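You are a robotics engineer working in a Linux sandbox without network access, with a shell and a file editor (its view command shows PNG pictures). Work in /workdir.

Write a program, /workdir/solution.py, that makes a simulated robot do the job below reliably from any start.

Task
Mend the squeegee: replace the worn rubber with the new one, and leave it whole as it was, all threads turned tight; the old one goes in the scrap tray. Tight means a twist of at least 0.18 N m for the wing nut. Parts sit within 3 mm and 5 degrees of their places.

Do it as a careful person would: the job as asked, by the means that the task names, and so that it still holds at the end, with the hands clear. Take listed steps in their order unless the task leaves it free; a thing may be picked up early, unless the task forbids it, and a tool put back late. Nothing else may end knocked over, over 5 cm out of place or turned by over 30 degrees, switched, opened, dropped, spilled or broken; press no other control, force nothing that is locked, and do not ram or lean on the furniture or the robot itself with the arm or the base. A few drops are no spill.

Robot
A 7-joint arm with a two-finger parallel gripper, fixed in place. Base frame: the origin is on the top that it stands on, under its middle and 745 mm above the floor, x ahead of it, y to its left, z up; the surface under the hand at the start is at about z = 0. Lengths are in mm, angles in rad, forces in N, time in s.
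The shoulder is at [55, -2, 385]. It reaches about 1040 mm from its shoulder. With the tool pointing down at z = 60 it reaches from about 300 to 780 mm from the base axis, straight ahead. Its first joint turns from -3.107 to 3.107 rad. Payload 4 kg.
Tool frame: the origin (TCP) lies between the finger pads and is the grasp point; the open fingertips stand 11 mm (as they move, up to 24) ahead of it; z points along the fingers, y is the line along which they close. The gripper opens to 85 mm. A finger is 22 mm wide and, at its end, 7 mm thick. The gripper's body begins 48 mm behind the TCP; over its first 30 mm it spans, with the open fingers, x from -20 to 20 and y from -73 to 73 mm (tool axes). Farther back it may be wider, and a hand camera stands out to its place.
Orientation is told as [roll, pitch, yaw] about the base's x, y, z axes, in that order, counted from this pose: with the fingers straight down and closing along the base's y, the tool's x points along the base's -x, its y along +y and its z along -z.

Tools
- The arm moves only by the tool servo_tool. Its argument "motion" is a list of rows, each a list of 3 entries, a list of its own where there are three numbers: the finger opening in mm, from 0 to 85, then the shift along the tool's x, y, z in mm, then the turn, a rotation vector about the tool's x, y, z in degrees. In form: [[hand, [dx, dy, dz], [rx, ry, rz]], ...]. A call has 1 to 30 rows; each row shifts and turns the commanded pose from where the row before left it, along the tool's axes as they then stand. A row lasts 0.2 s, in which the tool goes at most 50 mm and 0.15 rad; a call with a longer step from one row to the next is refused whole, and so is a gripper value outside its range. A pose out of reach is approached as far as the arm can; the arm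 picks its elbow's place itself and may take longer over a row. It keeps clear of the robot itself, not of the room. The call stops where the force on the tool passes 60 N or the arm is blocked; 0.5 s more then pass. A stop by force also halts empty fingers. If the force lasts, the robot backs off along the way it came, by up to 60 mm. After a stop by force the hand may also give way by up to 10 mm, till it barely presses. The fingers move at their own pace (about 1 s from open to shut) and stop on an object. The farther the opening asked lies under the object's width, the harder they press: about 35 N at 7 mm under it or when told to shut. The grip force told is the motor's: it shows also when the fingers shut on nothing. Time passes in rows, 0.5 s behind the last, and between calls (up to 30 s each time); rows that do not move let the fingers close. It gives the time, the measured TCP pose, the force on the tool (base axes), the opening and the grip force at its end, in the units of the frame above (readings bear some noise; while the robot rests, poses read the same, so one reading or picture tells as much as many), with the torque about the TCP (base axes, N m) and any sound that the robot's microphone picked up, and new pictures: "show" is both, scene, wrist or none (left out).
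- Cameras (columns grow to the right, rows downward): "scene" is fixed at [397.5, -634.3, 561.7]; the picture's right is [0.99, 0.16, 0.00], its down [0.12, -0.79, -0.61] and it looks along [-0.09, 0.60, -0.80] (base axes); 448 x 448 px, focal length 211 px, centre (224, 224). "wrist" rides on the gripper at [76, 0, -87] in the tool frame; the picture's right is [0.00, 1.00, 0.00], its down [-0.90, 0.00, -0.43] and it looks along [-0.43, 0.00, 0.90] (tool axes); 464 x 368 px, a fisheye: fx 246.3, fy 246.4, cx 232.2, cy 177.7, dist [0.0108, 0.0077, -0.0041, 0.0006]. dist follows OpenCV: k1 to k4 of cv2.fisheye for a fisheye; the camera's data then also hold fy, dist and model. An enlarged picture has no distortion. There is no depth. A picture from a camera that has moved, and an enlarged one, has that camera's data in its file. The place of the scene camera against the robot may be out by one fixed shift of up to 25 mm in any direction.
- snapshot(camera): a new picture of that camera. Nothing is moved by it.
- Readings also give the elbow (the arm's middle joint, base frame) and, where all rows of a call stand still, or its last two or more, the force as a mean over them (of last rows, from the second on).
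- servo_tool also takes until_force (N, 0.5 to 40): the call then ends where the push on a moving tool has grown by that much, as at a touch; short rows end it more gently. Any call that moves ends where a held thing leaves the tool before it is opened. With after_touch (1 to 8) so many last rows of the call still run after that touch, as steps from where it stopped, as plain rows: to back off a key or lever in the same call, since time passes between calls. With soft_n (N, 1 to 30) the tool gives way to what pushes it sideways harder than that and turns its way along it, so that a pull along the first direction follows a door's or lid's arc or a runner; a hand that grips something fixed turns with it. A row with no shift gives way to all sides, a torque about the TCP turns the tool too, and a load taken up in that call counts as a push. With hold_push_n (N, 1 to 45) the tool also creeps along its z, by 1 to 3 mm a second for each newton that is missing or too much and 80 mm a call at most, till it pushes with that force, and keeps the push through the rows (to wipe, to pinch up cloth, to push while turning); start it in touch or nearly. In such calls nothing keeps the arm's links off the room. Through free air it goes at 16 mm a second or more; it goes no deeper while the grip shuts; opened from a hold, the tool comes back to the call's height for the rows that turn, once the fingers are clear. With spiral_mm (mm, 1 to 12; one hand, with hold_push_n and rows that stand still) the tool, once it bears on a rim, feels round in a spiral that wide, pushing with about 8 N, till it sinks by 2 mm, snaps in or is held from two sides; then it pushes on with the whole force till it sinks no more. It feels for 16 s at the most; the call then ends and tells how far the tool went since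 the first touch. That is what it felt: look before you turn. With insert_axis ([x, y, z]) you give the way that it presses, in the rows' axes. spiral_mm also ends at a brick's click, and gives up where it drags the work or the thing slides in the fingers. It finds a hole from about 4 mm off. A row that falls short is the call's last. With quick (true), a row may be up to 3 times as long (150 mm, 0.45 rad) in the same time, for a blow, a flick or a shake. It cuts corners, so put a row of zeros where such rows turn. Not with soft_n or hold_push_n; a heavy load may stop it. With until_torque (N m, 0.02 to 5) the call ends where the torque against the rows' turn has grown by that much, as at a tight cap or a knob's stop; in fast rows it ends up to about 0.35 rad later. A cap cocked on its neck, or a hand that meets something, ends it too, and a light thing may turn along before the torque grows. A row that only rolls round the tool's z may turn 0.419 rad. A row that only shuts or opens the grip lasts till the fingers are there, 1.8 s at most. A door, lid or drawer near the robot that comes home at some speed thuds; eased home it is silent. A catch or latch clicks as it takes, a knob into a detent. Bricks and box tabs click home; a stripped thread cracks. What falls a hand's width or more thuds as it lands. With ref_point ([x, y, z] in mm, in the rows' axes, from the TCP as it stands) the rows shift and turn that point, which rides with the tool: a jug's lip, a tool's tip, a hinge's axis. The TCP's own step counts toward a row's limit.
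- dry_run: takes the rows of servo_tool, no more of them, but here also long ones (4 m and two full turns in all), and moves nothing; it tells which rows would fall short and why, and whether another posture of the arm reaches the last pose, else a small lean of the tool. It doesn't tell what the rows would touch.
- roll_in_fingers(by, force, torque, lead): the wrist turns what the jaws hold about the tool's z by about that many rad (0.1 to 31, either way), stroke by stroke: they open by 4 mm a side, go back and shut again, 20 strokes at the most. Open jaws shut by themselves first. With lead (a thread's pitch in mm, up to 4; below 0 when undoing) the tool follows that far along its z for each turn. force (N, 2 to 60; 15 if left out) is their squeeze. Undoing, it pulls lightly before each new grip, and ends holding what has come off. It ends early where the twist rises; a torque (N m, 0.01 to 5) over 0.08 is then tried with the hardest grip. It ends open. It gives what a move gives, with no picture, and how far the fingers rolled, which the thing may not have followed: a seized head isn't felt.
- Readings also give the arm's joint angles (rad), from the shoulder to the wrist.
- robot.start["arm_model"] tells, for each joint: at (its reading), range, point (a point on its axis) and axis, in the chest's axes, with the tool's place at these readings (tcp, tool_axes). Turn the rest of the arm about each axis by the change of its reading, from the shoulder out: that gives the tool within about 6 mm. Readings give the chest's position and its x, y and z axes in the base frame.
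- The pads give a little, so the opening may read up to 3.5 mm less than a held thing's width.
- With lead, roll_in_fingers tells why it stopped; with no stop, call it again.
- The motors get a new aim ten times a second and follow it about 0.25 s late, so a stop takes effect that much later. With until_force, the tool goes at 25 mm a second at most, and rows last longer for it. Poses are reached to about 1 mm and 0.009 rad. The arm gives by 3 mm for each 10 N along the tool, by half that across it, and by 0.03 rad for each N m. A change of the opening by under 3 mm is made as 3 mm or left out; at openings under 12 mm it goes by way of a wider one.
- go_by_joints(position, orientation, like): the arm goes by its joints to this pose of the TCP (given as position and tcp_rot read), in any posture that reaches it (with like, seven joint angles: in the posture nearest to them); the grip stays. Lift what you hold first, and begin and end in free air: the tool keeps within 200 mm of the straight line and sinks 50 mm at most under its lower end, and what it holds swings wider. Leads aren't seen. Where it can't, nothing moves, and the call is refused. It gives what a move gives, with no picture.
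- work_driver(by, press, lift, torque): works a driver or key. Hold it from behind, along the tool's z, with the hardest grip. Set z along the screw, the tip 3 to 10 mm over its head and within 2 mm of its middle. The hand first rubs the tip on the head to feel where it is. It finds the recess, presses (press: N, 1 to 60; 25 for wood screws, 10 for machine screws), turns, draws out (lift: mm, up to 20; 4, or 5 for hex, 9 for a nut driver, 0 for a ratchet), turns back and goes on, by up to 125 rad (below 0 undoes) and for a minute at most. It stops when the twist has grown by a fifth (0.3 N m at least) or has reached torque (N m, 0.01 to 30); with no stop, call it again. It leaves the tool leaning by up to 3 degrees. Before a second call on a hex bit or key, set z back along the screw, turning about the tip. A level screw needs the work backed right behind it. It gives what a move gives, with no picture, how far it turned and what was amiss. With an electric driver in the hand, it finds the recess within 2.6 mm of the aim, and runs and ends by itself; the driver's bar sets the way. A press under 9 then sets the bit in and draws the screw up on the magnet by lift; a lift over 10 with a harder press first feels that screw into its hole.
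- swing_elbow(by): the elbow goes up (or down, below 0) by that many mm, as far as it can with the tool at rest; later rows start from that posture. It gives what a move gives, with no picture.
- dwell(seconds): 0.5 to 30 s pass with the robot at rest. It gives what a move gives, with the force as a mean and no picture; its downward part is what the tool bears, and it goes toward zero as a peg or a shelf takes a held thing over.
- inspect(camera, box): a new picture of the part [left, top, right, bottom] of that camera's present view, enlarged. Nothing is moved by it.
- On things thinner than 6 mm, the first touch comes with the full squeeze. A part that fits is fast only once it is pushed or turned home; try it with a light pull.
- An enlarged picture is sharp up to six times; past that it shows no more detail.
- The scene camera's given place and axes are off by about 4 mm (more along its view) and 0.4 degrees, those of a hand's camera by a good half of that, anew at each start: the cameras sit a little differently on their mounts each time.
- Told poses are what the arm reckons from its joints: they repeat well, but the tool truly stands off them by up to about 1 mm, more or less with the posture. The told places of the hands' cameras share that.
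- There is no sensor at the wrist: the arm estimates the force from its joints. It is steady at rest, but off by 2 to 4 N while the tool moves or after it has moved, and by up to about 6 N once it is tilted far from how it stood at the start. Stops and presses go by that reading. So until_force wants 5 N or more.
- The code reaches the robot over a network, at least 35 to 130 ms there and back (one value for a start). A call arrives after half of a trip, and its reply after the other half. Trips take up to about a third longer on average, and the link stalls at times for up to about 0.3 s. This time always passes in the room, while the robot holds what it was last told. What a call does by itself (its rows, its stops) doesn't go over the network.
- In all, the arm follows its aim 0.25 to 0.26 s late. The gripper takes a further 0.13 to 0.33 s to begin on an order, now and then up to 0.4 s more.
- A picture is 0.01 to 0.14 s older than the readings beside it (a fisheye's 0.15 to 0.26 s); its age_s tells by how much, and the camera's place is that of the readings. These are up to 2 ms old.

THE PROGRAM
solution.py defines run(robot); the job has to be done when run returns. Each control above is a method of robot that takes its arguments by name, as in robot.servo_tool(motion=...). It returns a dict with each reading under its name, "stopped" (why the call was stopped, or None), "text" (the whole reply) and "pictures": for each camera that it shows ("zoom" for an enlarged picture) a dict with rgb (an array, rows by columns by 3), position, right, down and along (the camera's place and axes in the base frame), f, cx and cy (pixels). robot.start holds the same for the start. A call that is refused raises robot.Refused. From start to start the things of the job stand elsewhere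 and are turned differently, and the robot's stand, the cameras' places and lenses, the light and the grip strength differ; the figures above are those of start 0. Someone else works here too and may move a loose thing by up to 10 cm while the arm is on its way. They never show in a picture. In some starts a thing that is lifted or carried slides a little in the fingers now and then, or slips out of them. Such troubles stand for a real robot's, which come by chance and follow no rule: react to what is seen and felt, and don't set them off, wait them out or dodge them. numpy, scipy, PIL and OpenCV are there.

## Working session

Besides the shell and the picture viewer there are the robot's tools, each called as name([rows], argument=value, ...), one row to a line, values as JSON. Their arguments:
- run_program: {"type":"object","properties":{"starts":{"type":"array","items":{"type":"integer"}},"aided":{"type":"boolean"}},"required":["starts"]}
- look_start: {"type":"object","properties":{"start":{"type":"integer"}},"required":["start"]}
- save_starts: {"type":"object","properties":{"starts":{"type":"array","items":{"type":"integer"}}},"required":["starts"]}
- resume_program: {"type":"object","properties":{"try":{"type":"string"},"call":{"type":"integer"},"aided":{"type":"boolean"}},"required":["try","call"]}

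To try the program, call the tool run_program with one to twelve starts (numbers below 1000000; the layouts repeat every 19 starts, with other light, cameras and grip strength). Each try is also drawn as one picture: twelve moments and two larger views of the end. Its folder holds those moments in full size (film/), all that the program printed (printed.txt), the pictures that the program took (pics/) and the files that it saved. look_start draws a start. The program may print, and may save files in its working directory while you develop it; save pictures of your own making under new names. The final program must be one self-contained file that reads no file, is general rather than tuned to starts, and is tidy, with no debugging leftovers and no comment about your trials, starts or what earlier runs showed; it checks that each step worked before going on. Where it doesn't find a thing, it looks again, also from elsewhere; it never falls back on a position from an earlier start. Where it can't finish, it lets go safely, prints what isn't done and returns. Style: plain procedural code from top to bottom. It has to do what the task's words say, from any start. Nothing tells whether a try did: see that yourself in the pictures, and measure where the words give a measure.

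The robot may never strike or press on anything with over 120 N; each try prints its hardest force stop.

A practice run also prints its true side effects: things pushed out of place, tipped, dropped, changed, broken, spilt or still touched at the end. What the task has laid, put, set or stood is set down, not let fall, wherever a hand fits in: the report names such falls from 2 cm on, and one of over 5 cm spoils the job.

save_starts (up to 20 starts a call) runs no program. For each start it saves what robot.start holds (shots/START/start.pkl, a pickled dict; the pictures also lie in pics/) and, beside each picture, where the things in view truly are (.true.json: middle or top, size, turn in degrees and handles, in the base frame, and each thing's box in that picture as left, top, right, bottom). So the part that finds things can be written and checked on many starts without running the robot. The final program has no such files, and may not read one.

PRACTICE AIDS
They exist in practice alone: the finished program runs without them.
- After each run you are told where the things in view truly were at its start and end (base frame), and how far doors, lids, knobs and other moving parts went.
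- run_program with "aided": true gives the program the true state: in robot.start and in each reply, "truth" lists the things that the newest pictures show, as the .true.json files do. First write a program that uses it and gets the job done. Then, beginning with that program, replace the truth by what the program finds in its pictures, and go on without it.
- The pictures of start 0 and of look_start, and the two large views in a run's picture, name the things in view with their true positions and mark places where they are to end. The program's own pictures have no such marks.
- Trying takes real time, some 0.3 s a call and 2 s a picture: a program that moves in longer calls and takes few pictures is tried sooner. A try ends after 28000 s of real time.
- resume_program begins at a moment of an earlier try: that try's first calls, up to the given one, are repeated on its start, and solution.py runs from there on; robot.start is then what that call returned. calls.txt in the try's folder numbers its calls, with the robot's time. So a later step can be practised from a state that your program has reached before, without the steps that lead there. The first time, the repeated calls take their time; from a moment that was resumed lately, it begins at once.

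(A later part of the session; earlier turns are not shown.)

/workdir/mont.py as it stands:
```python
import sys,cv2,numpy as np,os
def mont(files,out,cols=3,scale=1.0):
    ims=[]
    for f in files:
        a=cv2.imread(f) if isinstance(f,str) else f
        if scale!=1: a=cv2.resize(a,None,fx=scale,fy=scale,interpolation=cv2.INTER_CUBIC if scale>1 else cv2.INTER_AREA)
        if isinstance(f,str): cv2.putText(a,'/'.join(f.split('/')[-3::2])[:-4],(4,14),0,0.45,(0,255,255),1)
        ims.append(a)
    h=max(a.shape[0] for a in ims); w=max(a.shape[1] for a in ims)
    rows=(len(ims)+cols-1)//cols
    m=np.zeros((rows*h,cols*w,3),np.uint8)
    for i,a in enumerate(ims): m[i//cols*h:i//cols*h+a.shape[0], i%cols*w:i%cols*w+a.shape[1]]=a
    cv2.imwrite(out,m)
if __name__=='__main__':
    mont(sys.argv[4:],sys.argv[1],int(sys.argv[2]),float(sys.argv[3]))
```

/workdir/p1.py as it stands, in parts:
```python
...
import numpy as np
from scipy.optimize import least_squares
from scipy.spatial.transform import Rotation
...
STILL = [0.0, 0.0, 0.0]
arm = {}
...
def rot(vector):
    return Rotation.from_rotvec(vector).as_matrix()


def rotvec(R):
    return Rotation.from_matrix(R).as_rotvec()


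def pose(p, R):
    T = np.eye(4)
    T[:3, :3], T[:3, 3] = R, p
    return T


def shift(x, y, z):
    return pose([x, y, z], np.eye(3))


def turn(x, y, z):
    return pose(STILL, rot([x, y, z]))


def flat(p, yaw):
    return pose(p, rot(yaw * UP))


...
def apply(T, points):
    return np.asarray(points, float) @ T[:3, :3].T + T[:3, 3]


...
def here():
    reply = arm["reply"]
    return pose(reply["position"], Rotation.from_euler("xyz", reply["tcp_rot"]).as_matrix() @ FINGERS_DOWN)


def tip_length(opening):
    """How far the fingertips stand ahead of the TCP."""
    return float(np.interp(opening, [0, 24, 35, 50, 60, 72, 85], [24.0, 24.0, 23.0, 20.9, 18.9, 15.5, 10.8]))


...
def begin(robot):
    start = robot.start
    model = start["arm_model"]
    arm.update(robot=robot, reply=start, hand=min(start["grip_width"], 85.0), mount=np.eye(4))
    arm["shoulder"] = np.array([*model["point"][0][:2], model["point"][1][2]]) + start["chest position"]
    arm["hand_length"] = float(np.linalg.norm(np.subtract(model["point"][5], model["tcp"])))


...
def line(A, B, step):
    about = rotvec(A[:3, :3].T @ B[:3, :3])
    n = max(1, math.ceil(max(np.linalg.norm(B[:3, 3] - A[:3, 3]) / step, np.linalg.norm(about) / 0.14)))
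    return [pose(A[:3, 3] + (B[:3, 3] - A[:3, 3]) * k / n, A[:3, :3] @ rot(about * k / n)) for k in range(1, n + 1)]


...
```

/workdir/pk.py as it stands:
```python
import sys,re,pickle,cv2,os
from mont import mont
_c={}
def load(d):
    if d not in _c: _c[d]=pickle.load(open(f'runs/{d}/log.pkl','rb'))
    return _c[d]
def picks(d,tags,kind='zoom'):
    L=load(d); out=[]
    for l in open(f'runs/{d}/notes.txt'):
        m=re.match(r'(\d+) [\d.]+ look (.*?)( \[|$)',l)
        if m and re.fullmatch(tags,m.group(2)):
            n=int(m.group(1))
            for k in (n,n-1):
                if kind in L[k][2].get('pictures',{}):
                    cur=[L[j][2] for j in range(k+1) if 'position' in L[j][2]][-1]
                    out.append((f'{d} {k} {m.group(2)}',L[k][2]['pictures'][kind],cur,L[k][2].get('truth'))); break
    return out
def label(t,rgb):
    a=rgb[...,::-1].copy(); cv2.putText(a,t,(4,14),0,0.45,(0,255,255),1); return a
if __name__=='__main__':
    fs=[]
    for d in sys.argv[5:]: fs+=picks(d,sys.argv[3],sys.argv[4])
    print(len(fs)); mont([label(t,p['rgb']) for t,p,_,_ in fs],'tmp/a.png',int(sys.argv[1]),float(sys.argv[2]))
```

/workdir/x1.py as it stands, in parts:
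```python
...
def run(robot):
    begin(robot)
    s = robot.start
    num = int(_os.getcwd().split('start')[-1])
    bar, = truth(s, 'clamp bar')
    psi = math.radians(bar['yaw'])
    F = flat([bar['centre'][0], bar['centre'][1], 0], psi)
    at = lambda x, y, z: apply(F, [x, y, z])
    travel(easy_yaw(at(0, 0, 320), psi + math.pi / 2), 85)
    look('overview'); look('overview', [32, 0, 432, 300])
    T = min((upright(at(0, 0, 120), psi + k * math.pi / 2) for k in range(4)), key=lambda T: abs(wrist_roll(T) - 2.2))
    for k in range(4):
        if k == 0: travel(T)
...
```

```bash
cd /workdir && cat > p2.py <<'E'

# Shapes. A shape has edge samples (point, direction, radius if it is the outline of something round),
# colour samples, and convex solids that hide what lies behind them.

def shape(edges=(), faces=(), solids=()):
    return {"edges": np.vstack([np.zeros((0, 7)), *edges]), "faces": np.vstack([np.zeros((0, 4)), *faces]),
            "solids": list(solids)}


def placed(part, T):
    edges, faces = part["edges"], part["faces"]
    return shape([np.c_[apply(T, edges[:, :3]), edges[:, 3:6] @ T[:3, :3].T, edges[:, 6]]],
                 [np.c_[apply(T, faces[:, :3]), faces[:, 3]]], [planes @ np.linalg.inv(T) for planes in part["solids"]])


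def joined(*parts):
    return shape([p["edges"] for p in parts], [p["faces"] for p in parts], [s for p in parts for s in p["solids"]])


def solid(points):
    return np.unique(np.round(ConvexHull(points).equations, 6), axis=0)


def block(xs, ys, zs):
    return solid([[x, y, z] for x in xs for y in ys for z in zs])


def straight(a, b, n, radius=0.0):
    a, b = np.array(a, float), np.array(b, float)
    part = (np.arange(n)[:, None] + 0.5) / n
    return np.c_[a + (b - a) * part, np.tile((b - a) / np.linalg.norm(b - a), (n, 1)), radius * np.ones(n)]


def ring(centre, radius, n):
    a = (np.arange(n) + 0.5) * 2 * math.pi / n
    return np.c_[centre + radius * np.c_[np.cos(a), np.sin(a), 0 * a], -np.sin(a), np.cos(a), 0 * a, 0 * a]


def round_outline(a, b, n, radius):
    return np.vstack([straight(a, b, n, radius), straight(a, b, n, -radius)])


def rectangle(xs, ys, z, n_long, n_short):
    return np.vstack([straight([xs[0], y, z], [xs[1], y, z], n_long) for y in ys]
                     + [straight([x, ys[0], z], [x, ys[1], z], n_short) for x in xs])


def patch(xs, ys, z, colour):
    return np.array([[x, y, z, colour] for x in xs for y in ys], float)


def slab_shape(ys, thickness, bore, faces):
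    """A strip with three holes; its origin is under the middle hole."""
    edges = [rectangle((-110, 110), ys, z, 22, 8) for z in (0, thickness)]
    edges += [ring([x, 0, thickness], bore, 12) for x in STUDS]
    return dict(shape(edges, faces, [block((-110, 110), ys, (0, thickness))]),
                width=ys[1] - ys[0], middle=(ys[0] + ys[1]) / 2, thickness=thickness)


def hub_shape():
    """The round part of a wing nut; its origin is the middle of its underside."""
    edges = [ring([0, 0, HUB], 3.15, 24), ring([0, 0, HUB], 5.6, 16), ring(STILL, 7.0, 16), ring(STILL, 3.15, 12),
             round_outline(STILL, [0, 0, HUB], 4, np.linspace(6.8, 5.8, 4))]
    return shape(edges, [], [solid(np.vstack([ring([0, 0, HUB], 5.6, 16), ring(STILL, 7.0, 16)])[:, :3])])


def nut_shape():
    wings = []
    for side in (-1, 1):
        rims = [np.array([[side * x, y, z] for x, z in WING]) for y in (-1.75, 1.75)]
        edges = [straight(a, b, math.ceil(np.linalg.norm(b - a) / 2.5)) for rim in rims for a, b in zip(rim, rim[1:])]
        wings.append(shape(edges, [], [solid(np.vstack(rims))]))
    return joined(hub_shape(), *wings)


def body_shape():
    """The squeegee without rubber, bar and nuts; its origin is on the table under the middle stud."""
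    edges = [straight([-110, -14, 24], [110, -14, 24], 20)] + [straight([x, -14, 24], [x, 28, 24], 6) for x in (-110, 110)]
    r = 6.0
    edges += [straight([r - 110, 30 + r, 52 - r], [110 - r, 30 + r, 52 - r], 12, r), straight([r - 110, 85 - r, 52 - r], [110 - r, 85 - r, 52 - r], 12, -r)]
    edges += [straight([x - math.copysign(r, x), 30 + r, 52 - r], [x - math.copysign(r, x), 85 - r, 52 - r], 5, math.copysign(r, x)) for x in (-110, 110)]
    solids = [block((-110, 110), (-14, 85), (16, 24)), block((-108, 108), (32, 83), (24, 50))]
    for x in STUDS:
        edges += [ring([x, 0, STUD_TOP], 2.0, 16), round_outline([x, 0, 26], [x, 0, STUD_TOP - 2], 14, 3.0)]
        solids.append(solid(np.vstack([ring([x, 0, z], 2.9, 8) for z in (24, STUD_TOP - 2)])[:, :3]))
    return shape(edges, [patch(np.linspace(-95, 95, 8), (42, 57, 72), 52, ORANGE), patch(np.linspace(-100, 100, 8), (-7, 7), 45, GREY)], solids)


def hand_shape(opening):
    """The fingers and the gripper's body in the tool frame."""
    tip, y = tip_length(opening), opening / 2
    solids = [block((-20, 20), (-45, 45), (-80, -48))]
    for side in (-1, 1):
        pad = [(11, y, tip), (11, y + 7.5, tip), (11, y, tip - 38), (11, y + 7.5, tip - 38)]
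        link = [(8, y + 4, tip - 12), (8, y + 14, tip - 18), (18, y + 4, tip - 45), (18, y + 20, tip - 40), (20, 10, -60), (20, 50 + 0.27 * opening, -55)]
        solids += [solid([[x * s, side * y, z] for x, y, z in corners for s in (-1, 1)]) for corners in (pad, link)]
    return shape(solids=solids)


GREY, GREEN, ORANGE, RED = range(4)
STUDS = (-75.0, 0.0, 75.0)
STUD_TOP = 53.0
HUB = 9.0
WING = ((6.5, 1.5), (13.5, 5.5), (16.7, 12.5), (16.9, 15.5), (15.5, 17.8), (12.5, 18.4), (10.3, 17.0), (5.0, 9.5))
ALONG = (-100, -55, -20, 20, 55, 100)
BAR = slab_shape((-12, 12), 12, 3.4, [patch(ALONG, (-6, 6), 12, GREY)])
NEW_RUBBER = slab_shape((-36, 14), 9, 3.5, [patch(ALONG, (-28, -11, 8), 9, GREEN)])
OLD_RUBBER = slab_shape((-36, 14), 9, 3.5, [patch(ALONG, (-11, 8), 9, ORANGE)])
NUT = nut_shape()
BODY = body_shape()


# Seeing.

def make_view(picture, tool=None):
    rgb = picture["rgb"].astype(np.float32)
    return {"rgb": cv2.GaussianBlur(rgb, (0, 0), 0.9), "f": picture["f"], "middle": np.array([picture["cx"], picture["cy"]]) - 0.5,
            "told": pose(picture["position"], Rotation.from_matrix(np.c_[picture["right"], picture["down"], picture["along"]]).as_matrix()),
            "hidden": [] if tool is None else placed(hand_shape(arm["reply"]["grip_width"]), tool)["solids"], "on_hand": tool is not None}


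def camera_of(view):
    return view["told"] @ arm["mount"] if view["on_hand"] else view["told"]


def project(view, points):
    p = apply(np.linalg.inv(camera_of(view)), points)
    return view["middle"] + view["f"] * p[..., :2] / np.maximum(p[..., 2:], 1e-3)


def sample(view, points):
    """The colours at a grid of points in space."""
    return cv2.remap(view["rgb"], np.clip(project(view, points), -9, 999).astype(np.float32), None, cv2.INTER_LINEAR, borderMode=cv2.BORDER_REPLICATE)


def colour_classes(rgb):
    r, g, b = np.moveaxis(rgb + 4.0, -1, 0)
    grey = np.maximum(np.maximum(r, g), b) < 1.45 * np.minimum(np.minimum(r, g), b)
    return np.stack([grey, (g > 1.35 * r) & (g > 1.2 * b), (r > 1.33 * g) & (r > 2.2 * b) & (g > 1.35 * b), (r > 2.0 * g) & (g < 1.35 * b)]).astype(np.float32)


def unhidden(points, eye, solids):
    clear = np.ones(len(points), bool)
    for planes in solids:
        rate = (eye - points) @ planes[:, :3].T
        cross = -(points @ planes[:, :3].T + planes[:, 3] + 0.15) / np.where(np.abs(rate) < 1e-9, 1e-9, rate)
        enter = np.where(rate <= -1e-9, cross, 0.0).max(1)
        clear &= np.maximum(enter, 0.0) >= np.where(rate > -1e-9, cross, 1.0).min(1)
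    return clear


def in_picture(view, points):
    pixels = project(view, points)
    return np.all((pixels > 3) & (pixels < np.array(view["rgb"].shape[1::-1]) - 4), axis=1)


def visible_edges(part, T, view, framed=True):
    """The edge samples that the view shows: points, directions and normals across the line of sight, in the base frame."""
    world, eye = placed(part, T), camera_of(view)[:3, 3]
    points, along, radius = world["edges"][:, :3], world["edges"][:, 3:6], world["edges"][:, 6:]
    across = np.cross(along, points - eye)
    sine = np.linalg.norm(across, axis=1) / np.linalg.norm(points - eye, axis=1)
    across /= np.linalg.norm(across, axis=1, keepdims=True) + 1e-9
    points = points + radius * across
    keep = (sine > 0.2) & unhidden(points, eye, world["solids"])
    if framed:
        keep &= in_picture(view, points) & unhidden(points, eye, view["hidden"])
    return points[keep], along[keep], across[keep]


def edge_offsets(view, points, along, across, reach):
    """For each edge sample, how far off (mm) the picture's likeliest edge lies, and a weight from 0 to 1."""
    pixel = np.median(np.linalg.norm(points - camera_of(view)[:3, 3], axis=1)) / view["f"]
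    reach = max(reach, 1.2 * pixel)
    pixel = max(pixel, reach / 12)
    steps = np.arange(-math.ceil(2.2 * reach / pixel) - 2, math.ceil(2.2 * reach / pixel) + 3) * pixel
    lines = [sample(view, (points + side * pixel * along)[:, None] + steps[:, None] * across[:, None]) for side in (-1.5, 0, 1.5)]
    profile = sum(lines) / 3
    level = profile[:, 1:-1].mean(2) + 40
    slope = np.linalg.norm(profile[:, 2:] - profile[:, :-2], axis=2) / 2
    sideways = np.linalg.norm(lines[2] - lines[0], axis=2)[:, 1:-1] / 3
    strength = np.tanh((slope / level / 0.03) ** 1.5) * (slope ** 2 / (slope ** 2 + sideways ** 2 + 1e-6)) ** 2
    before, at, after = slope[:, :-2], slope[:, 1:-1], slope[:, 2:]
    offset = steps[2:-2] + pixel * np.clip((after - before) / np.maximum(4 * at - 2 * before - 2 * after, 1e-6), -0.5, 0.5)
    weight = strength[:, 1:-1] * ((at >= before) & (at > after)) * np.exp(-0.5 * (offset / reach) ** 2)
    best = np.arange(len(points)), (weight * at ** 0.3).argmax(1)
    return offset[best], weight[best]


def twist(x):
    return pose(x[:3], rot(x[3:]))


def refine(part, guess, views, freedom, reaches, calibrate=False):
    """Fits the part's edges to the views. freedom tells how far (mm, rad; part's axes) the guess may be out."""
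    T = guess
    spread = np.r_[freedom, np.array([2.0, 2.0, 2.0, 0.005, 0.005, 0.005]) * calibrate] + 1e-6
    for reach in reaches:
        H = np.diag(spread ** -2.0)
        pull = -H @ np.concatenate([np.r_[M[:3, 3], rotvec(M[:3, :3])] for M in (np.linalg.inv(guess) @ T, arm["mount"] if calibrate else np.eye(4))])
        for view in views:
            points, along, across = visible_edges(part, T, view)
            if len(points) < 3:
                continue
            offset, weight = edge_offsets(view, points, along, across, reach)
            J = []
            for frame, sign in ((T, 1), (camera_of(view), -1)):
                p, n = apply(np.linalg.inv(frame), points), across @ frame[:3, :3]
                J += [sign * n, sign * np.cross(p, n)]
            J = np.hstack(J)
            weight = weight / (2 * reach) ** 2
            H = H + J.T @ (J * weight[:, None])
            pull = pull + J.T @ (weight * offset)
        step = np.linalg.solve(H, pull)
        T = T @ twist(step[:6])
        if calibrate:
            arm["mount"] = arm["mount"] @ twist(step[6:])
    return T


def agreement(part, T, views, reach=0.35):
    """How well the views bear out the part at this pose, from 0 to 1."""
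    weights, colours = [], []
    for view in views:
        points, along, across = visible_edges(part, T, view)
        if len(points):
            weights += list(edge_offsets(view, points, along, across, reach)[1])
        faces = placed(part, T)["faces"]
        faces = faces[in_picture(view, faces[:, :3]) & unhidden(faces[:, :3], camera_of(view)[:3, 3], view["hidden"])]
        if len(faces):
            colours += list(colour_classes(sample(view, faces[None, :, :3])[0])[faces[:, 3].astype(int), np.arange(len(faces))])
    return sum(weights) / max(len(weights), 30) * (np.mean(colours) if colours else 1.0)

E
sed -i 's/from scipy.optimize import least_squares/from scipy.spatial import ConvexHull/' p1.py
cat > dev.py <<'E'
import sys,os,pickle,time
exec(open('/workdir/p1.py').read()); exec(open('/workdir/p2.py').read())
from pk import picks,load,label
from mont import mont
np.set_printoptions(precision=2,suppress=True,linewidth=200)
def setup(run):
    class R: start=load(run)[0][2]
    begin(R)
def views(run,tags):
    out=[]
    for t,p,cur,tr in picks(run,tags):
        arm['reply']=cur; v=make_view(p,here()); v.update(tag=t,raw=p['rgb'],tool=here(),truth=tr,reply=cur); out.append(v)
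    return out
def trueF(run):
    b=[x for x in load(run)[0][2]['truth'] if x['name']=='clamp bar'][0]
    return flat([*b['centre'][:2],0],math.radians(b['yaw']))
def overlay(v,items,scale=2,crop=None,text=''):
    a=cv2.resize(v['raw'][...,::-1],None,fx=scale,fy=scale,interpolation=cv2.INTER_CUBIC).copy()
    for part,T in items:
        p,t,n=visible_edges(part,T,v)
        if not len(p): continue
        o,w=edge_offsets(v,p,t,n,0.35)
        for q,ww in zip((project(v,p)+0.5)*scale-0.5,w):
            cv2.circle(a,tuple(np.round(q*16).astype(int)),20,(0,int(255*ww),int(255*(1-ww))),-1,cv2.LINE_AA,4)
    if crop: a=a[crop[1]*scale:crop[3]*scale,crop[0]*scale:crop[2]*scale].copy()
    cv2.putText(a,v['tag'].replace('_start','/')+' '+text,(4,14),0,0.45,(0,255,255),1)
    return a
def six(T): return np.r_[T[:3,3],np.degrees(rotvec(T[:3,:3]))]
E
cat > t1.py <<'E'
exec(open('dev.py').read())
CAL=joined(placed(BAR,shift(0,0,33)),*[placed(hub_shape(),shift(x,0,45)) for x in STUDS])
for run in ['007_start0','007_start1','007_start6','007_start9','007_start13','007_start14']:
    setup(run); F0=trueF(run); vs=views(run,'calib')
    t=time.time()
    F=refine(CAL,F0,vs,[5,5,0,0,0,.05],[3,2,1.5,1,1,.7,.5,.4,.3,.3],calibrate=True)
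    print(run,six(np.linalg.inv(F0)@F),six(arm['mount']),[round(agreement(CAL,F,[v]),2) for v in vs],round(time.time()-t,2))
    if run=='007_start0':
        sv=views(run,'side|nut|dropped near'); ims=[]
        for v in sv[:7]:
            ims.append(overlay(v,[(NUT,F@shift(x,0,45)) for x in STUDS]+[(BODY,F)],2,(60,60,400,400) if len(ims)!=5 else (60,0,400,340)))
        mont([ims[i] for i in (0,1,2,4,5,6)],'tmp/a.png',3)
E
python3 t1.py
```

```text
007_start0 [ 0.75  0.54 -0.   -0.    0.    0.16] [ 1.1   2.65 -2.35  0.09 -0.38 -0.2 ] [np.float64(0.76), np.float64(0.74), np.float64(0.78), np.float64(0.75)] 0.08
007_start1 [ 0.23 -0.03 -0.    0.    0.   -0.1 ] [-2.25  0.18 -5.32 -0.24  0.39  0.26] [np.float64(0.65), np.float64(0.63), np.float64(0.42), np.float64(0.64)] 0.08
007_start6 [-0.77 -0.63  0.    0.    0.    0.2 ] [-0.64  0.4   1.64  0.33 -0.32 -0.13] [np.float64(0.17), np.float64(0.42), np.float64(0.44), np.float64(0.34)] 0.08
007_start9 [-0.22 -0.72  0.   -0.    0.   -0.38] [-1.51 -1.82  3.93  0.08  0.    0.14] [np.float64(0.73), np.float64(0.68), np.float64(0.73), np.float64(0.4)] 0.08
007_start13 [-0.42 -0.34  0.   -0.   -0.    0.11] [ 1.02 -1.07  0.55 -0.18 -0.2  -0.13] [np.float64(0.4), np.float64(0.49), np.float64(0.41), np.float64(0.51)] 0.08
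007_start14 [ 0.01  1.16  0.    0.    0.   -0.06] [-0.48  1.57 -0.13  0.38  0.26  0.13] [np.float64(0.35), np.float64(0.37), np.float64(0.37), np.float64(0.51)] 0.08
```

View /workdir/tmp/a.png

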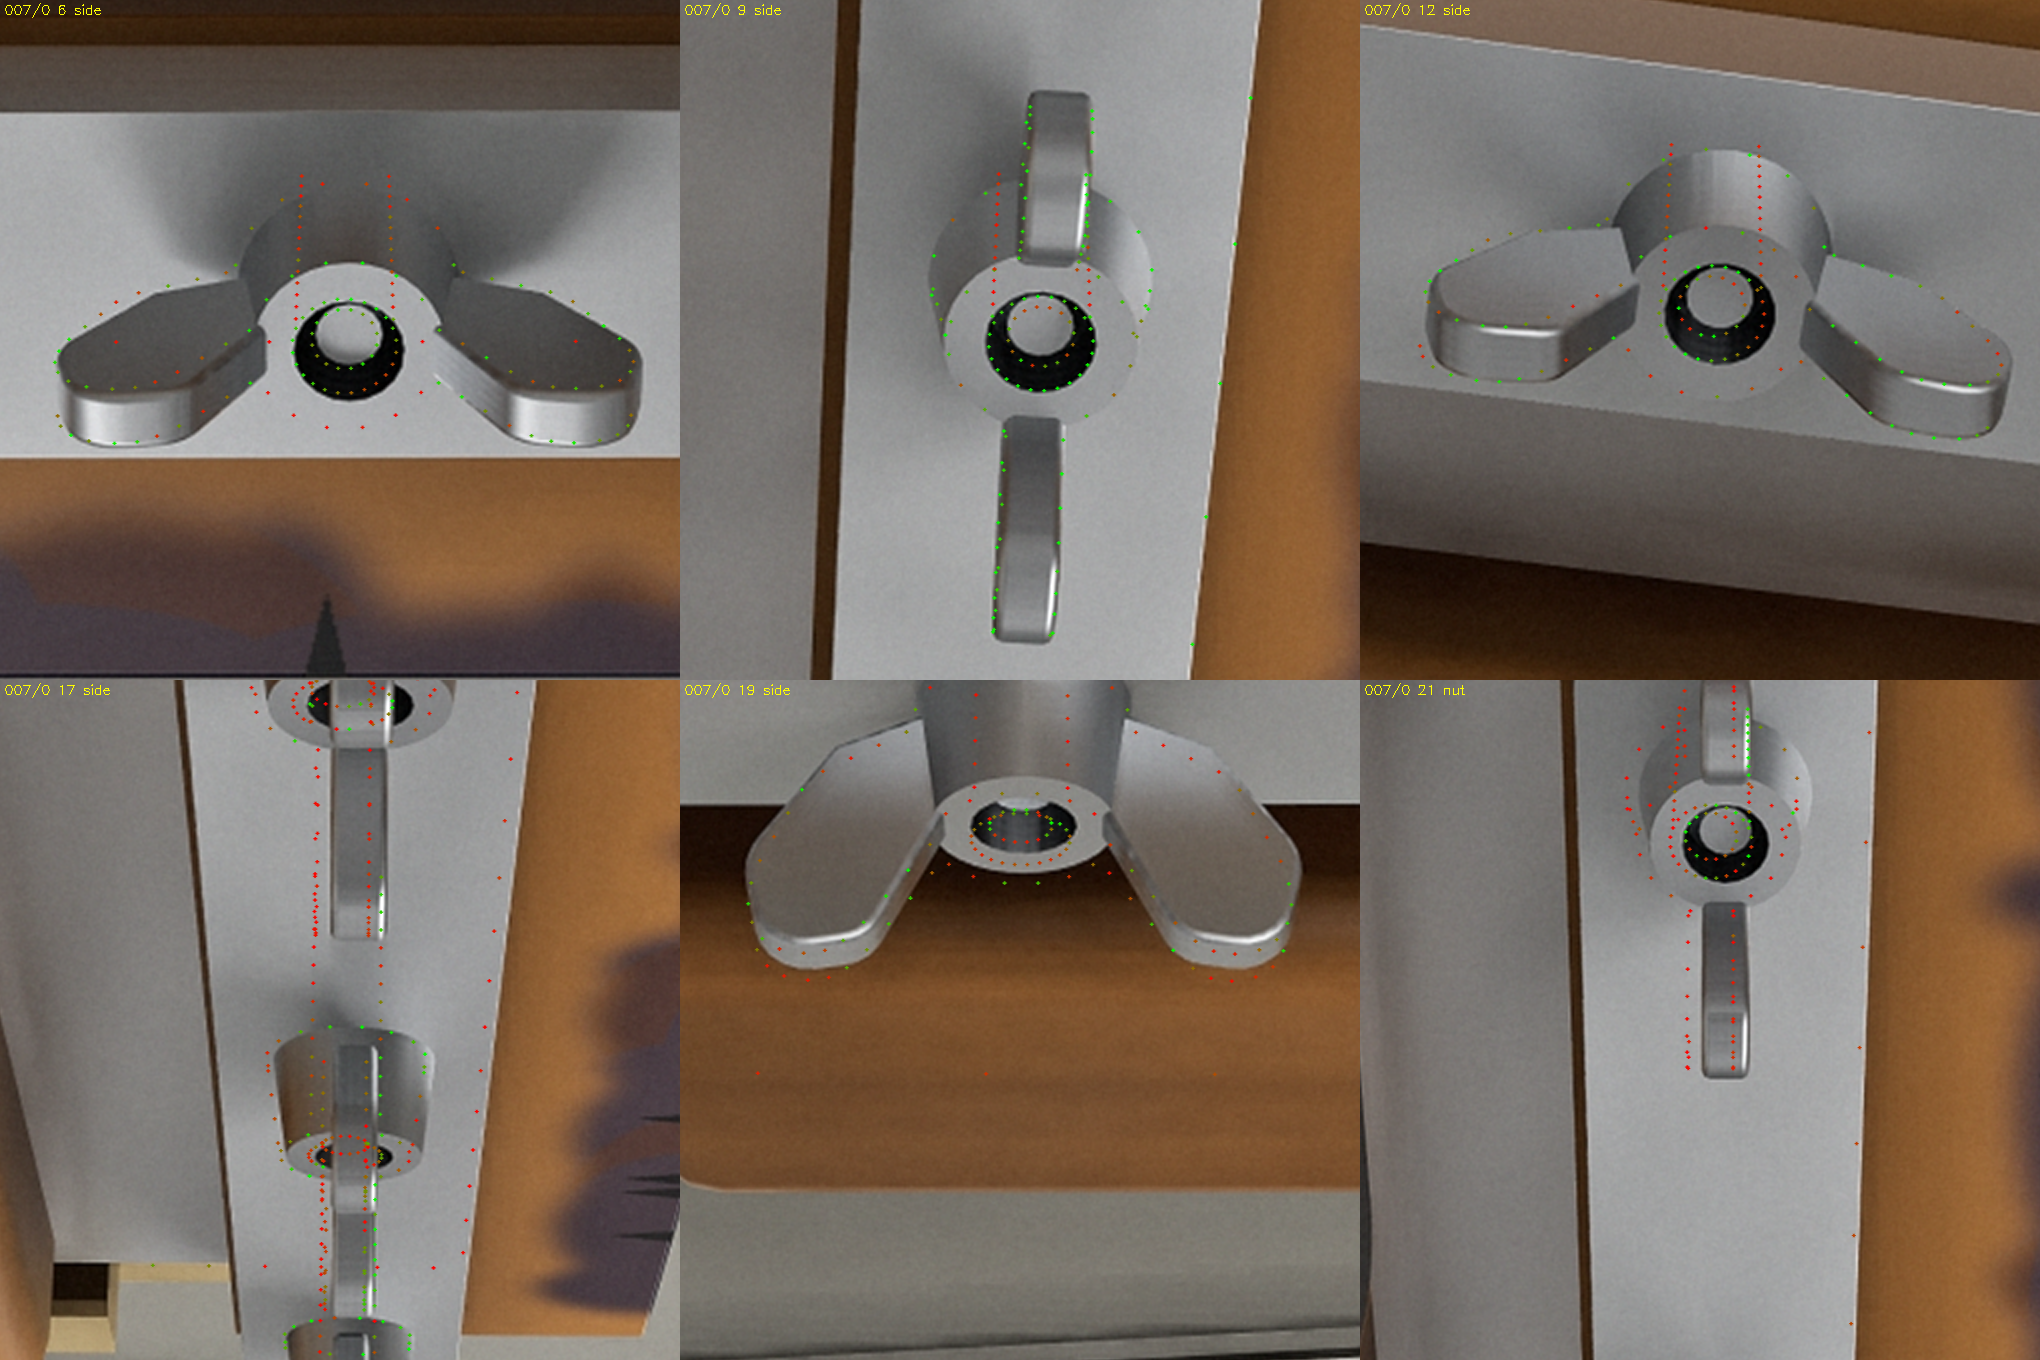

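```bash
cd /workdir && cat > t2.py <<'E'
exec(open('dev.py').read())
run='007_start0'; setup(run); F0=trueF(run)
sv=views(run,'side'); ims=[]
def plane(v,T,y):
    xs=np.arange(-20,20,0.05); zs=np.arange(22,-3,-0.05); X,Z=np.meshgrid(xs,zs)
    P=apply(T,np.stack([X,0*X+y,Z],-1))
    a=cv2.remap(v['raw'],project(v,P).astype(np.float32),None,cv2.INTER_CUBIC)[...,::-1].copy()
    for x in range(-20,20,5): cv2.line(a,(int((x+20)/.05),0),(int((x+20)/.05),500),(255,0,0),1)
    for z in range(0,22,5): cv2.line(a,(0,int((22-z)/.05)),(800,int((22-z)/.05)),(255,0,0),1)
    for s in (-1,1):
        for x,z in WING: cv2.circle(a,(int((s*x+20)/.05),int((22-z)/.05)),3,(0,0,255),-1)
    return a
for v,x in ((sv[0],0),(sv[5],75)):
    T=refine(hub_shape(),F0@shift(x,0,45),[v],[3,3,.5,0,0,0],[2,1.5,1,.7,.5,.3,.2,.2])
    print(six(np.linalg.inv(F0)@T))
    y=np.sign(apply(np.linalg.inv(T),camera_of(v)[:3,3])[1])*1.75
    ims.append(plane(v,T,y))
for run,i in (('007_start0',1),('007_start13',1)):
    setup(run); v=views(run,'dropped near')[i]
    n=min([x for x in v['truth'] if x['name']=='wing nut'],key=lambda n:n['centre'][2]) if any(x['name']=='wing nut' for x in v['truth']) else None
    best=None
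    for s in (0,math.pi):
      for dx in (-3,0,3):
        for dy in (-3,0,3):
          G=flat(np.array(n['centre'])+[dx,dy,0],math.radians(n['yaw'])+s)@turn(1.71,0,0)@shift(0,0,-9)
          T=refine(NUT,G,[v],[3,1,3,.05,.2,.05],[2,1.5,1,.7,.5,.3,.2,.2]); q=agreement(NUT,T,[v])
          if best is None or q>best[0]: best=q,T
    print(best[0],six(best[1])); ims.append(plane(v,best[1],1.75))
mont(ims,'tmp/a.png',2)
E
python3 t2.py
```

```text
[ 0.16 -1.06 45.02 -0.    0.   -0.  ]
[74.98 -2.29 44.86  0.    0.   -0.  ]
0.6695791488067863 [ 420.68 -378.21    6.49   96.14   19.08   14.33]
0.7080744645514412 [ 507.   -381.97    7.47   95.08   24.91   25.55]
```

View /workdir/tmp/a.png

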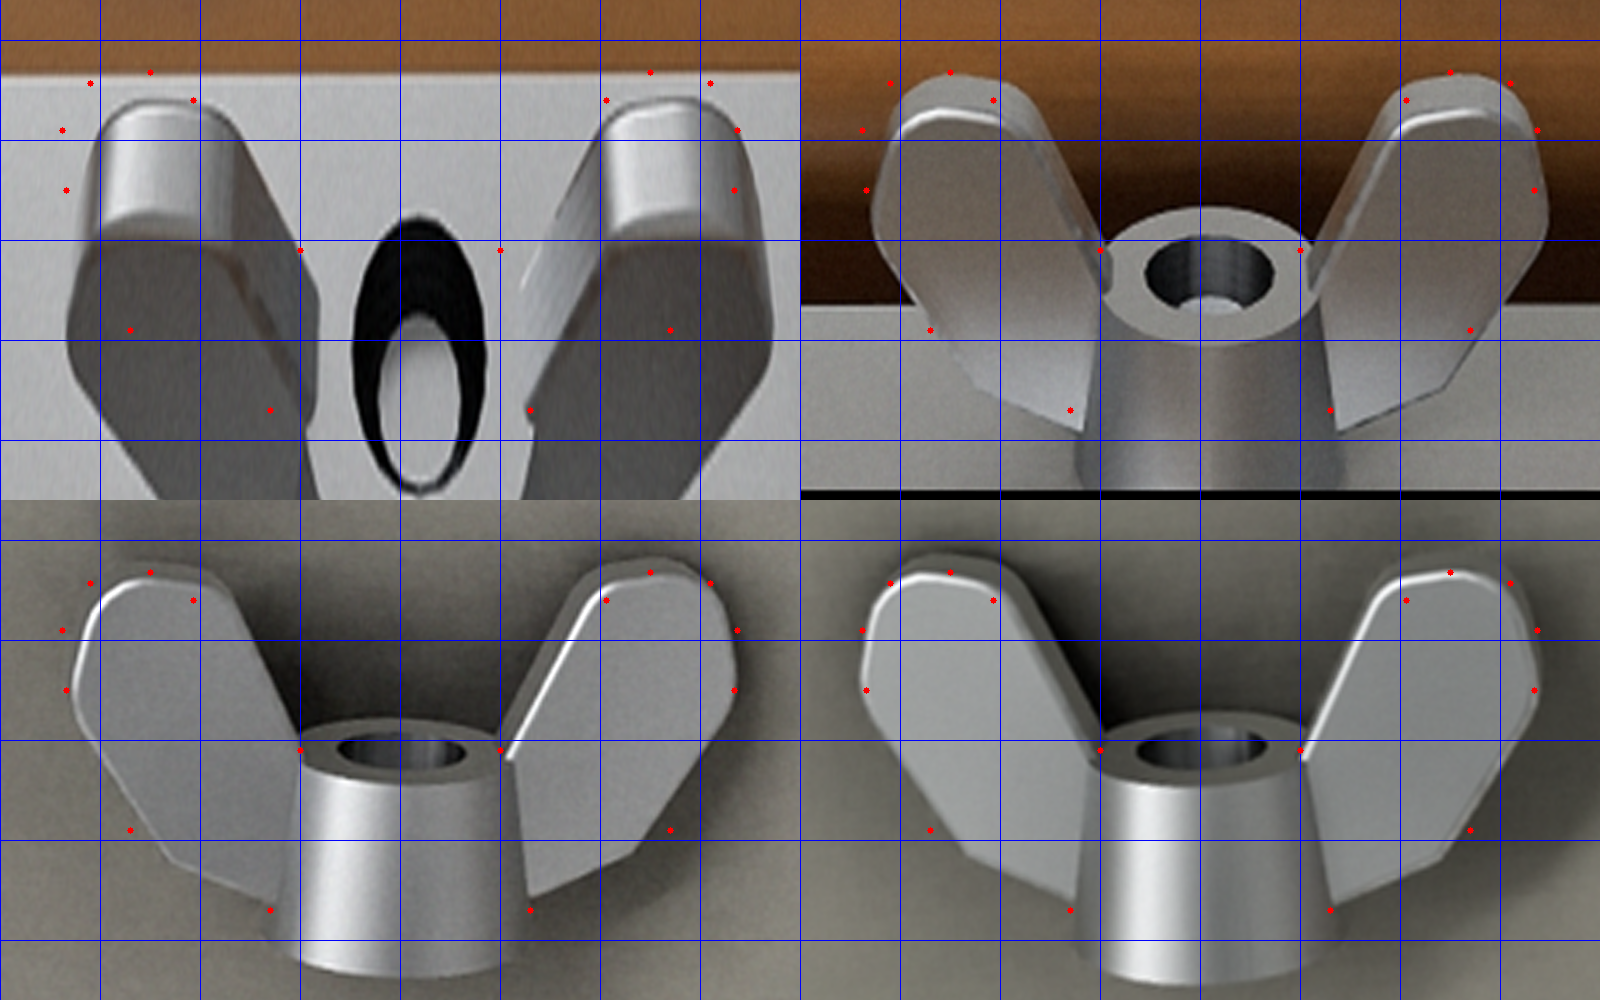

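```bash
cd /workdir && python3 - <<'E'
s=open('p2.py').read()
s=s.replace("HUB = 9.0","HUB = 9.6").replace("WING = ((6.5, 1.5), (13.5, 5.5), (16.7, 12.5), (16.9, 15.5), (15.5, 17.8), (12.5, 18.4), (10.3, 17.0), (5.0, 9.5))","WING = ((6.4, 2.2), (11.7, 4.4), (16.8, 11.9), (16.2, 16.5), (14.5, 18.4), (11.0, 18.5), (9.5, 17.0), (5.3, 9.4))")
s=s.replace("3.15","3.2").replace("5.6, 16","5.45, 16").replace("7.0, 16","6.9, 16").replace("np.linspace(6.8, 5.8, 4)","np.linspace(6.7, 5.6, 4)").replace("(-1.75, 1.75)","(-1.8, 1.8)")
open('p2.py','w').write(s)
E
cat > t1.py <<'E'
exec(open('dev.py').read())
ALL=joined(placed(BAR,shift(0,0,33)),placed(OLD_RUBBER,shift(0,0,24)),BODY,*[placed(NUT,shift(x,0,45)) for x in STUDS])
CAL=joined(placed(BAR,shift(0,0,33)),*[placed(NUT,shift(x,0,45)) for x in STUDS])
ims=[]
for run in ['007_start0','007_start1','007_start6','007_start9','007_start13','007_start14']:
    setup(run); F0=trueF(run); vs=views(run,'overview|calib|side|nut')
    cal=[v for v in vs if 'calib' in v['tag']]
    F=refine(CAL,F0,cal,[5,5,0,0,0,.05],[4,3,3,2,2,1.5,1,1,.7,.5,.4,.3,.3],calibrate=True)
    print(run,six(np.linalg.inv(F0)@F),six(arm['mount']))
    for v in vs:
        T=refine(CAL,F,[v],[5,5,0,0,0,.02],[2,1.5,1,1,.7,.5,.4,.3,.3])
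        print('  ',v['tag'].split(' ',1)[1],six(np.linalg.inv(F)@T)[[0,1,5]],round(agreement(CAL,F,[v]),2),round(agreement(CAL,T,[v]),2),np.round(v['reply']['joint angles'],2))
    if run in('007_start6','007_start13'): ims+=[overlay(v,[(ALL,F)],2,(0,0,464,350)) for v in cal[:2]]
mont(ims,'tmp/a.png',2)
E
python3 t1.py
```

```text
007_start0 [0.79 0.53 0.   0.   0.   0.21] [ 1.27  2.4  -2.54  0.01 -0.42 -0.26]
   3 overview [ 1.33 -0.48 -0.36] 0.47 0.46 [-0.95  0.29 -0.36  1.83  0.12  1.04 -1.03]
   5 calib [ 0.18 -0.18  0.02] 0.76 0.77 [-1.16  0.8  -0.72  2.06  0.93  0.63  1.36]
   6 side [ 0.24 -0.27  0.01] 0.67 0.78 [-1.16  0.8  -0.72  2.06  0.93  0.63  1.36]
   8 calib [ 0.21  0.21 -0.16] 0.73 0.77 [-0.84  0.68 -0.24  2.08  0.36  0.43  0.39]
   9 side [ 0.35  0.06 -0.01] 0.82 0.86 [-0.84  0.68 -0.24  2.08  0.36  0.43  0.39]
   11 calib [-0.12  0.01 -0.09] 0.74 0.75 [-0.57  0.65  0.14  2.09 -0.22  0.41 -0.56]
   12 side [-0.55 -0.07  0.05] 0.66 0.82 [-0.57  0.65  0.14  2.09 -0.22  0.41 -0.56]
   14 calib [-0.57  0.02  0.17] 0.71 0.78 [-0.3   0.7   0.51  2.1  -0.69  0.52 -1.6 ]
   15 side [-0.6  -0.12  0.05] 0.76 0.86 [-0.3   0.7   0.51  2.1  -0.69  0.52 -1.6 ]
   17 side [ 0.68 -0.76 -0.32] 0.43 0.65 [-0.39  1.15 -0.02  1.05  0.23  1.51  0.3 ]
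   19 side [-0.23 -2.14 -0.1 ] 0.39 0.75 [-0.84  1.05  0.08  1.31 -0.45  1.31 -0.44]
   21 nut [ 0.06 -0.97 -0.17] 0.24 0.86 [-0.63  0.74 -0.09  1.87  0.11  0.53  0.46]
007_start1 [ 0.23 -0.34 -0.    0.   -0.    0.21] [-1.21  1.77 -8.48  0.25 -0.12 -0.19]
   3 overview [-0.49  0.18  0.04] 0.61 0.61 [ 0.    0.54 -0.77  1.59  0.4   1.18  0.71]
   5 calib [ 0.52 -0.28  0.06] 0.67 0.75 [-0.06  0.99 -0.92  1.81  1.02  0.9   1.8 ]
   7 calib [0.08 0.34 0.04] 0.71 0.76 [ 0.3   0.77 -0.29  1.82  0.36  0.6   0.83]
   9 calib [-0.17 -0.17 -0.12] 0.73 0.75 [ 0.55  0.74  0.09  1.83 -0.13  0.57 -0.24]
   11 calib [-0.22  0.15  0.04] 0.72 0.73 [ 0.86  0.8   0.55  1.85 -0.64  0.68 -1.28]
   13 nut [-0.43 -0.84 -0.06] 0.27 0.86 [ 0.54  0.85  0.2   1.59 -0.23  0.73 -0.23]
007_start6 [ 0.88  0.35 -0.    0.    0.    0.07] [-3.55 -0.87 -1.03  0.2   0.18  0.16]
   3 overview [ 0.85 -0.35 -0.23] 0.56 0.56 [ 0.7   0.43  0.31  1.62 -0.14  1.12  1.22]
   5 calib [-0.    2.53  0.08] 0.25 0.73 [ 0.48  0.74 -0.02  1.83  0.03  0.56  2.63]
   7 calib [0.05 0.07 0.12] 0.74 0.75 [ 0.74  0.76  0.38  1.84 -0.46  0.63  1.55]
   9 calib [-2.1  -1.52  0.16] 0.36 0.72 [ 1.13  1.01  1.08  1.85 -1.08  1.01  0.57]
   11 calib [-2.8   1.47  0.05] 0.32 0.73 [ 1.21  1.17  1.3   1.86 -1.24  1.22 -0.83]
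   13 nut [ 0.54 -0.32 -0.05] 0.44 0.55 [ 1.    1.12  1.1   1.61 -1.08  1.13  0.38]
007_start9 [-0.22 -0.67  0.   -0.    0.   -0.34] [-1.44 -1.76  3.81  0.08 -0.01  0.11]
   4 overview [ 2.23 -0.55  0.2 ] 0.39 0.42 [-0.35  0.3   0.19  1.8  -0.07  1.05 -1.01]
   6 calib [0.03 0.04 0.2 ] 0.74 0.76 [-0.69  0.7  -0.28  2.03  0.41  0.47  1.67]
   8 calib [-0.15 -0.02  0.  ] 0.72 0.73 [-0.43  0.67  0.08  2.03 -0.11  0.44  0.66]
   10 calib [-0.06  0.04 -0.18] 0.71 0.73 [-0.15  0.71  0.49  2.04 -0.63  0.54 -0.34]
   12 calib [ 1.57 -0.67 -0.66] 0.41 0.67 [ 0.19  0.93  1.05  2.05 -1.11  0.88 -1.41]
   14 nut [0.5  0.15 0.11] 0.68 0.85 [-0.18  0.79  0.36  1.81 -0.44  0.63  0.8 ]
007_start13 [-0.16 -0.35 -0.   -0.   -0.    0.1 ] [ 1.51 -2.35 -0.6   0.18 -0.27 -0.08]
   3 overview [-0.99  0.42  0.22] 0.44 0.45 [-0.45  0.44  0.12  1.57 -0.05  1.13 -0.99]
   5 calib [ 0.23  0.06 -0.02] 0.75 0.76 [-0.83  0.82 -0.46  1.78  0.55  0.67  1.63]
   7 calib [ 0.09  0.05 -0.  ] 0.74 0.75 [-0.59  0.76 -0.08  1.79  0.09  0.59  0.53]
   9 calib [-0.27  0.1   0.1 ] 0.74 0.76 [-0.32  0.77  0.33  1.8  -0.39  0.62 -0.56]
   11 calib [ 0.02 -0.22 -0.18] 0.71 0.74 [ 0.04  0.95  0.95  1.82 -0.98  0.92 -1.56]
   13 nut [ 0.72  1.25 -0.19] 0.18 0.86 [-0.31  0.87  0.26  1.55 -0.29  0.76  0.7 ]
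007_start14 [ 0.45  0.19  0.    0.    0.   -0.14] [ 1.   -2.05 -5.27  0.19 -0.25 -0.08]
   3 overview [ 3.43 -0.07 -0.44] 0.45 0.49 [-0.56  0.35  0.05  1.71 -0.02  1.08 -0.96]
   5 calib [-0.   -0.03  0.13] 0.76 0.77 [-0.89  0.76 -0.44  1.93  0.57  0.57  1.64]
   7 calib [ 0.14  0.82 -1.25] 0.46 0.75 [-0.63  0.7  -0.05  1.94  0.07  0.5   0.59]
   9 calib [ 0.04  0.09 -0.29] 0.72 0.76 [-0.36  0.72  0.33  1.96 -0.44  0.53 -0.44]
   11 calib [-0.67  0.12  0.33] 0.63 0.71 [ 0.04  0.92  0.98  1.97 -1.04  0.87 -1.39]
   13 nut [ 0.08  1.42 -0.09] 0.18 0.85 [-0.32  0.8   0.29  1.73 -0.35  0.66  0.81]
```

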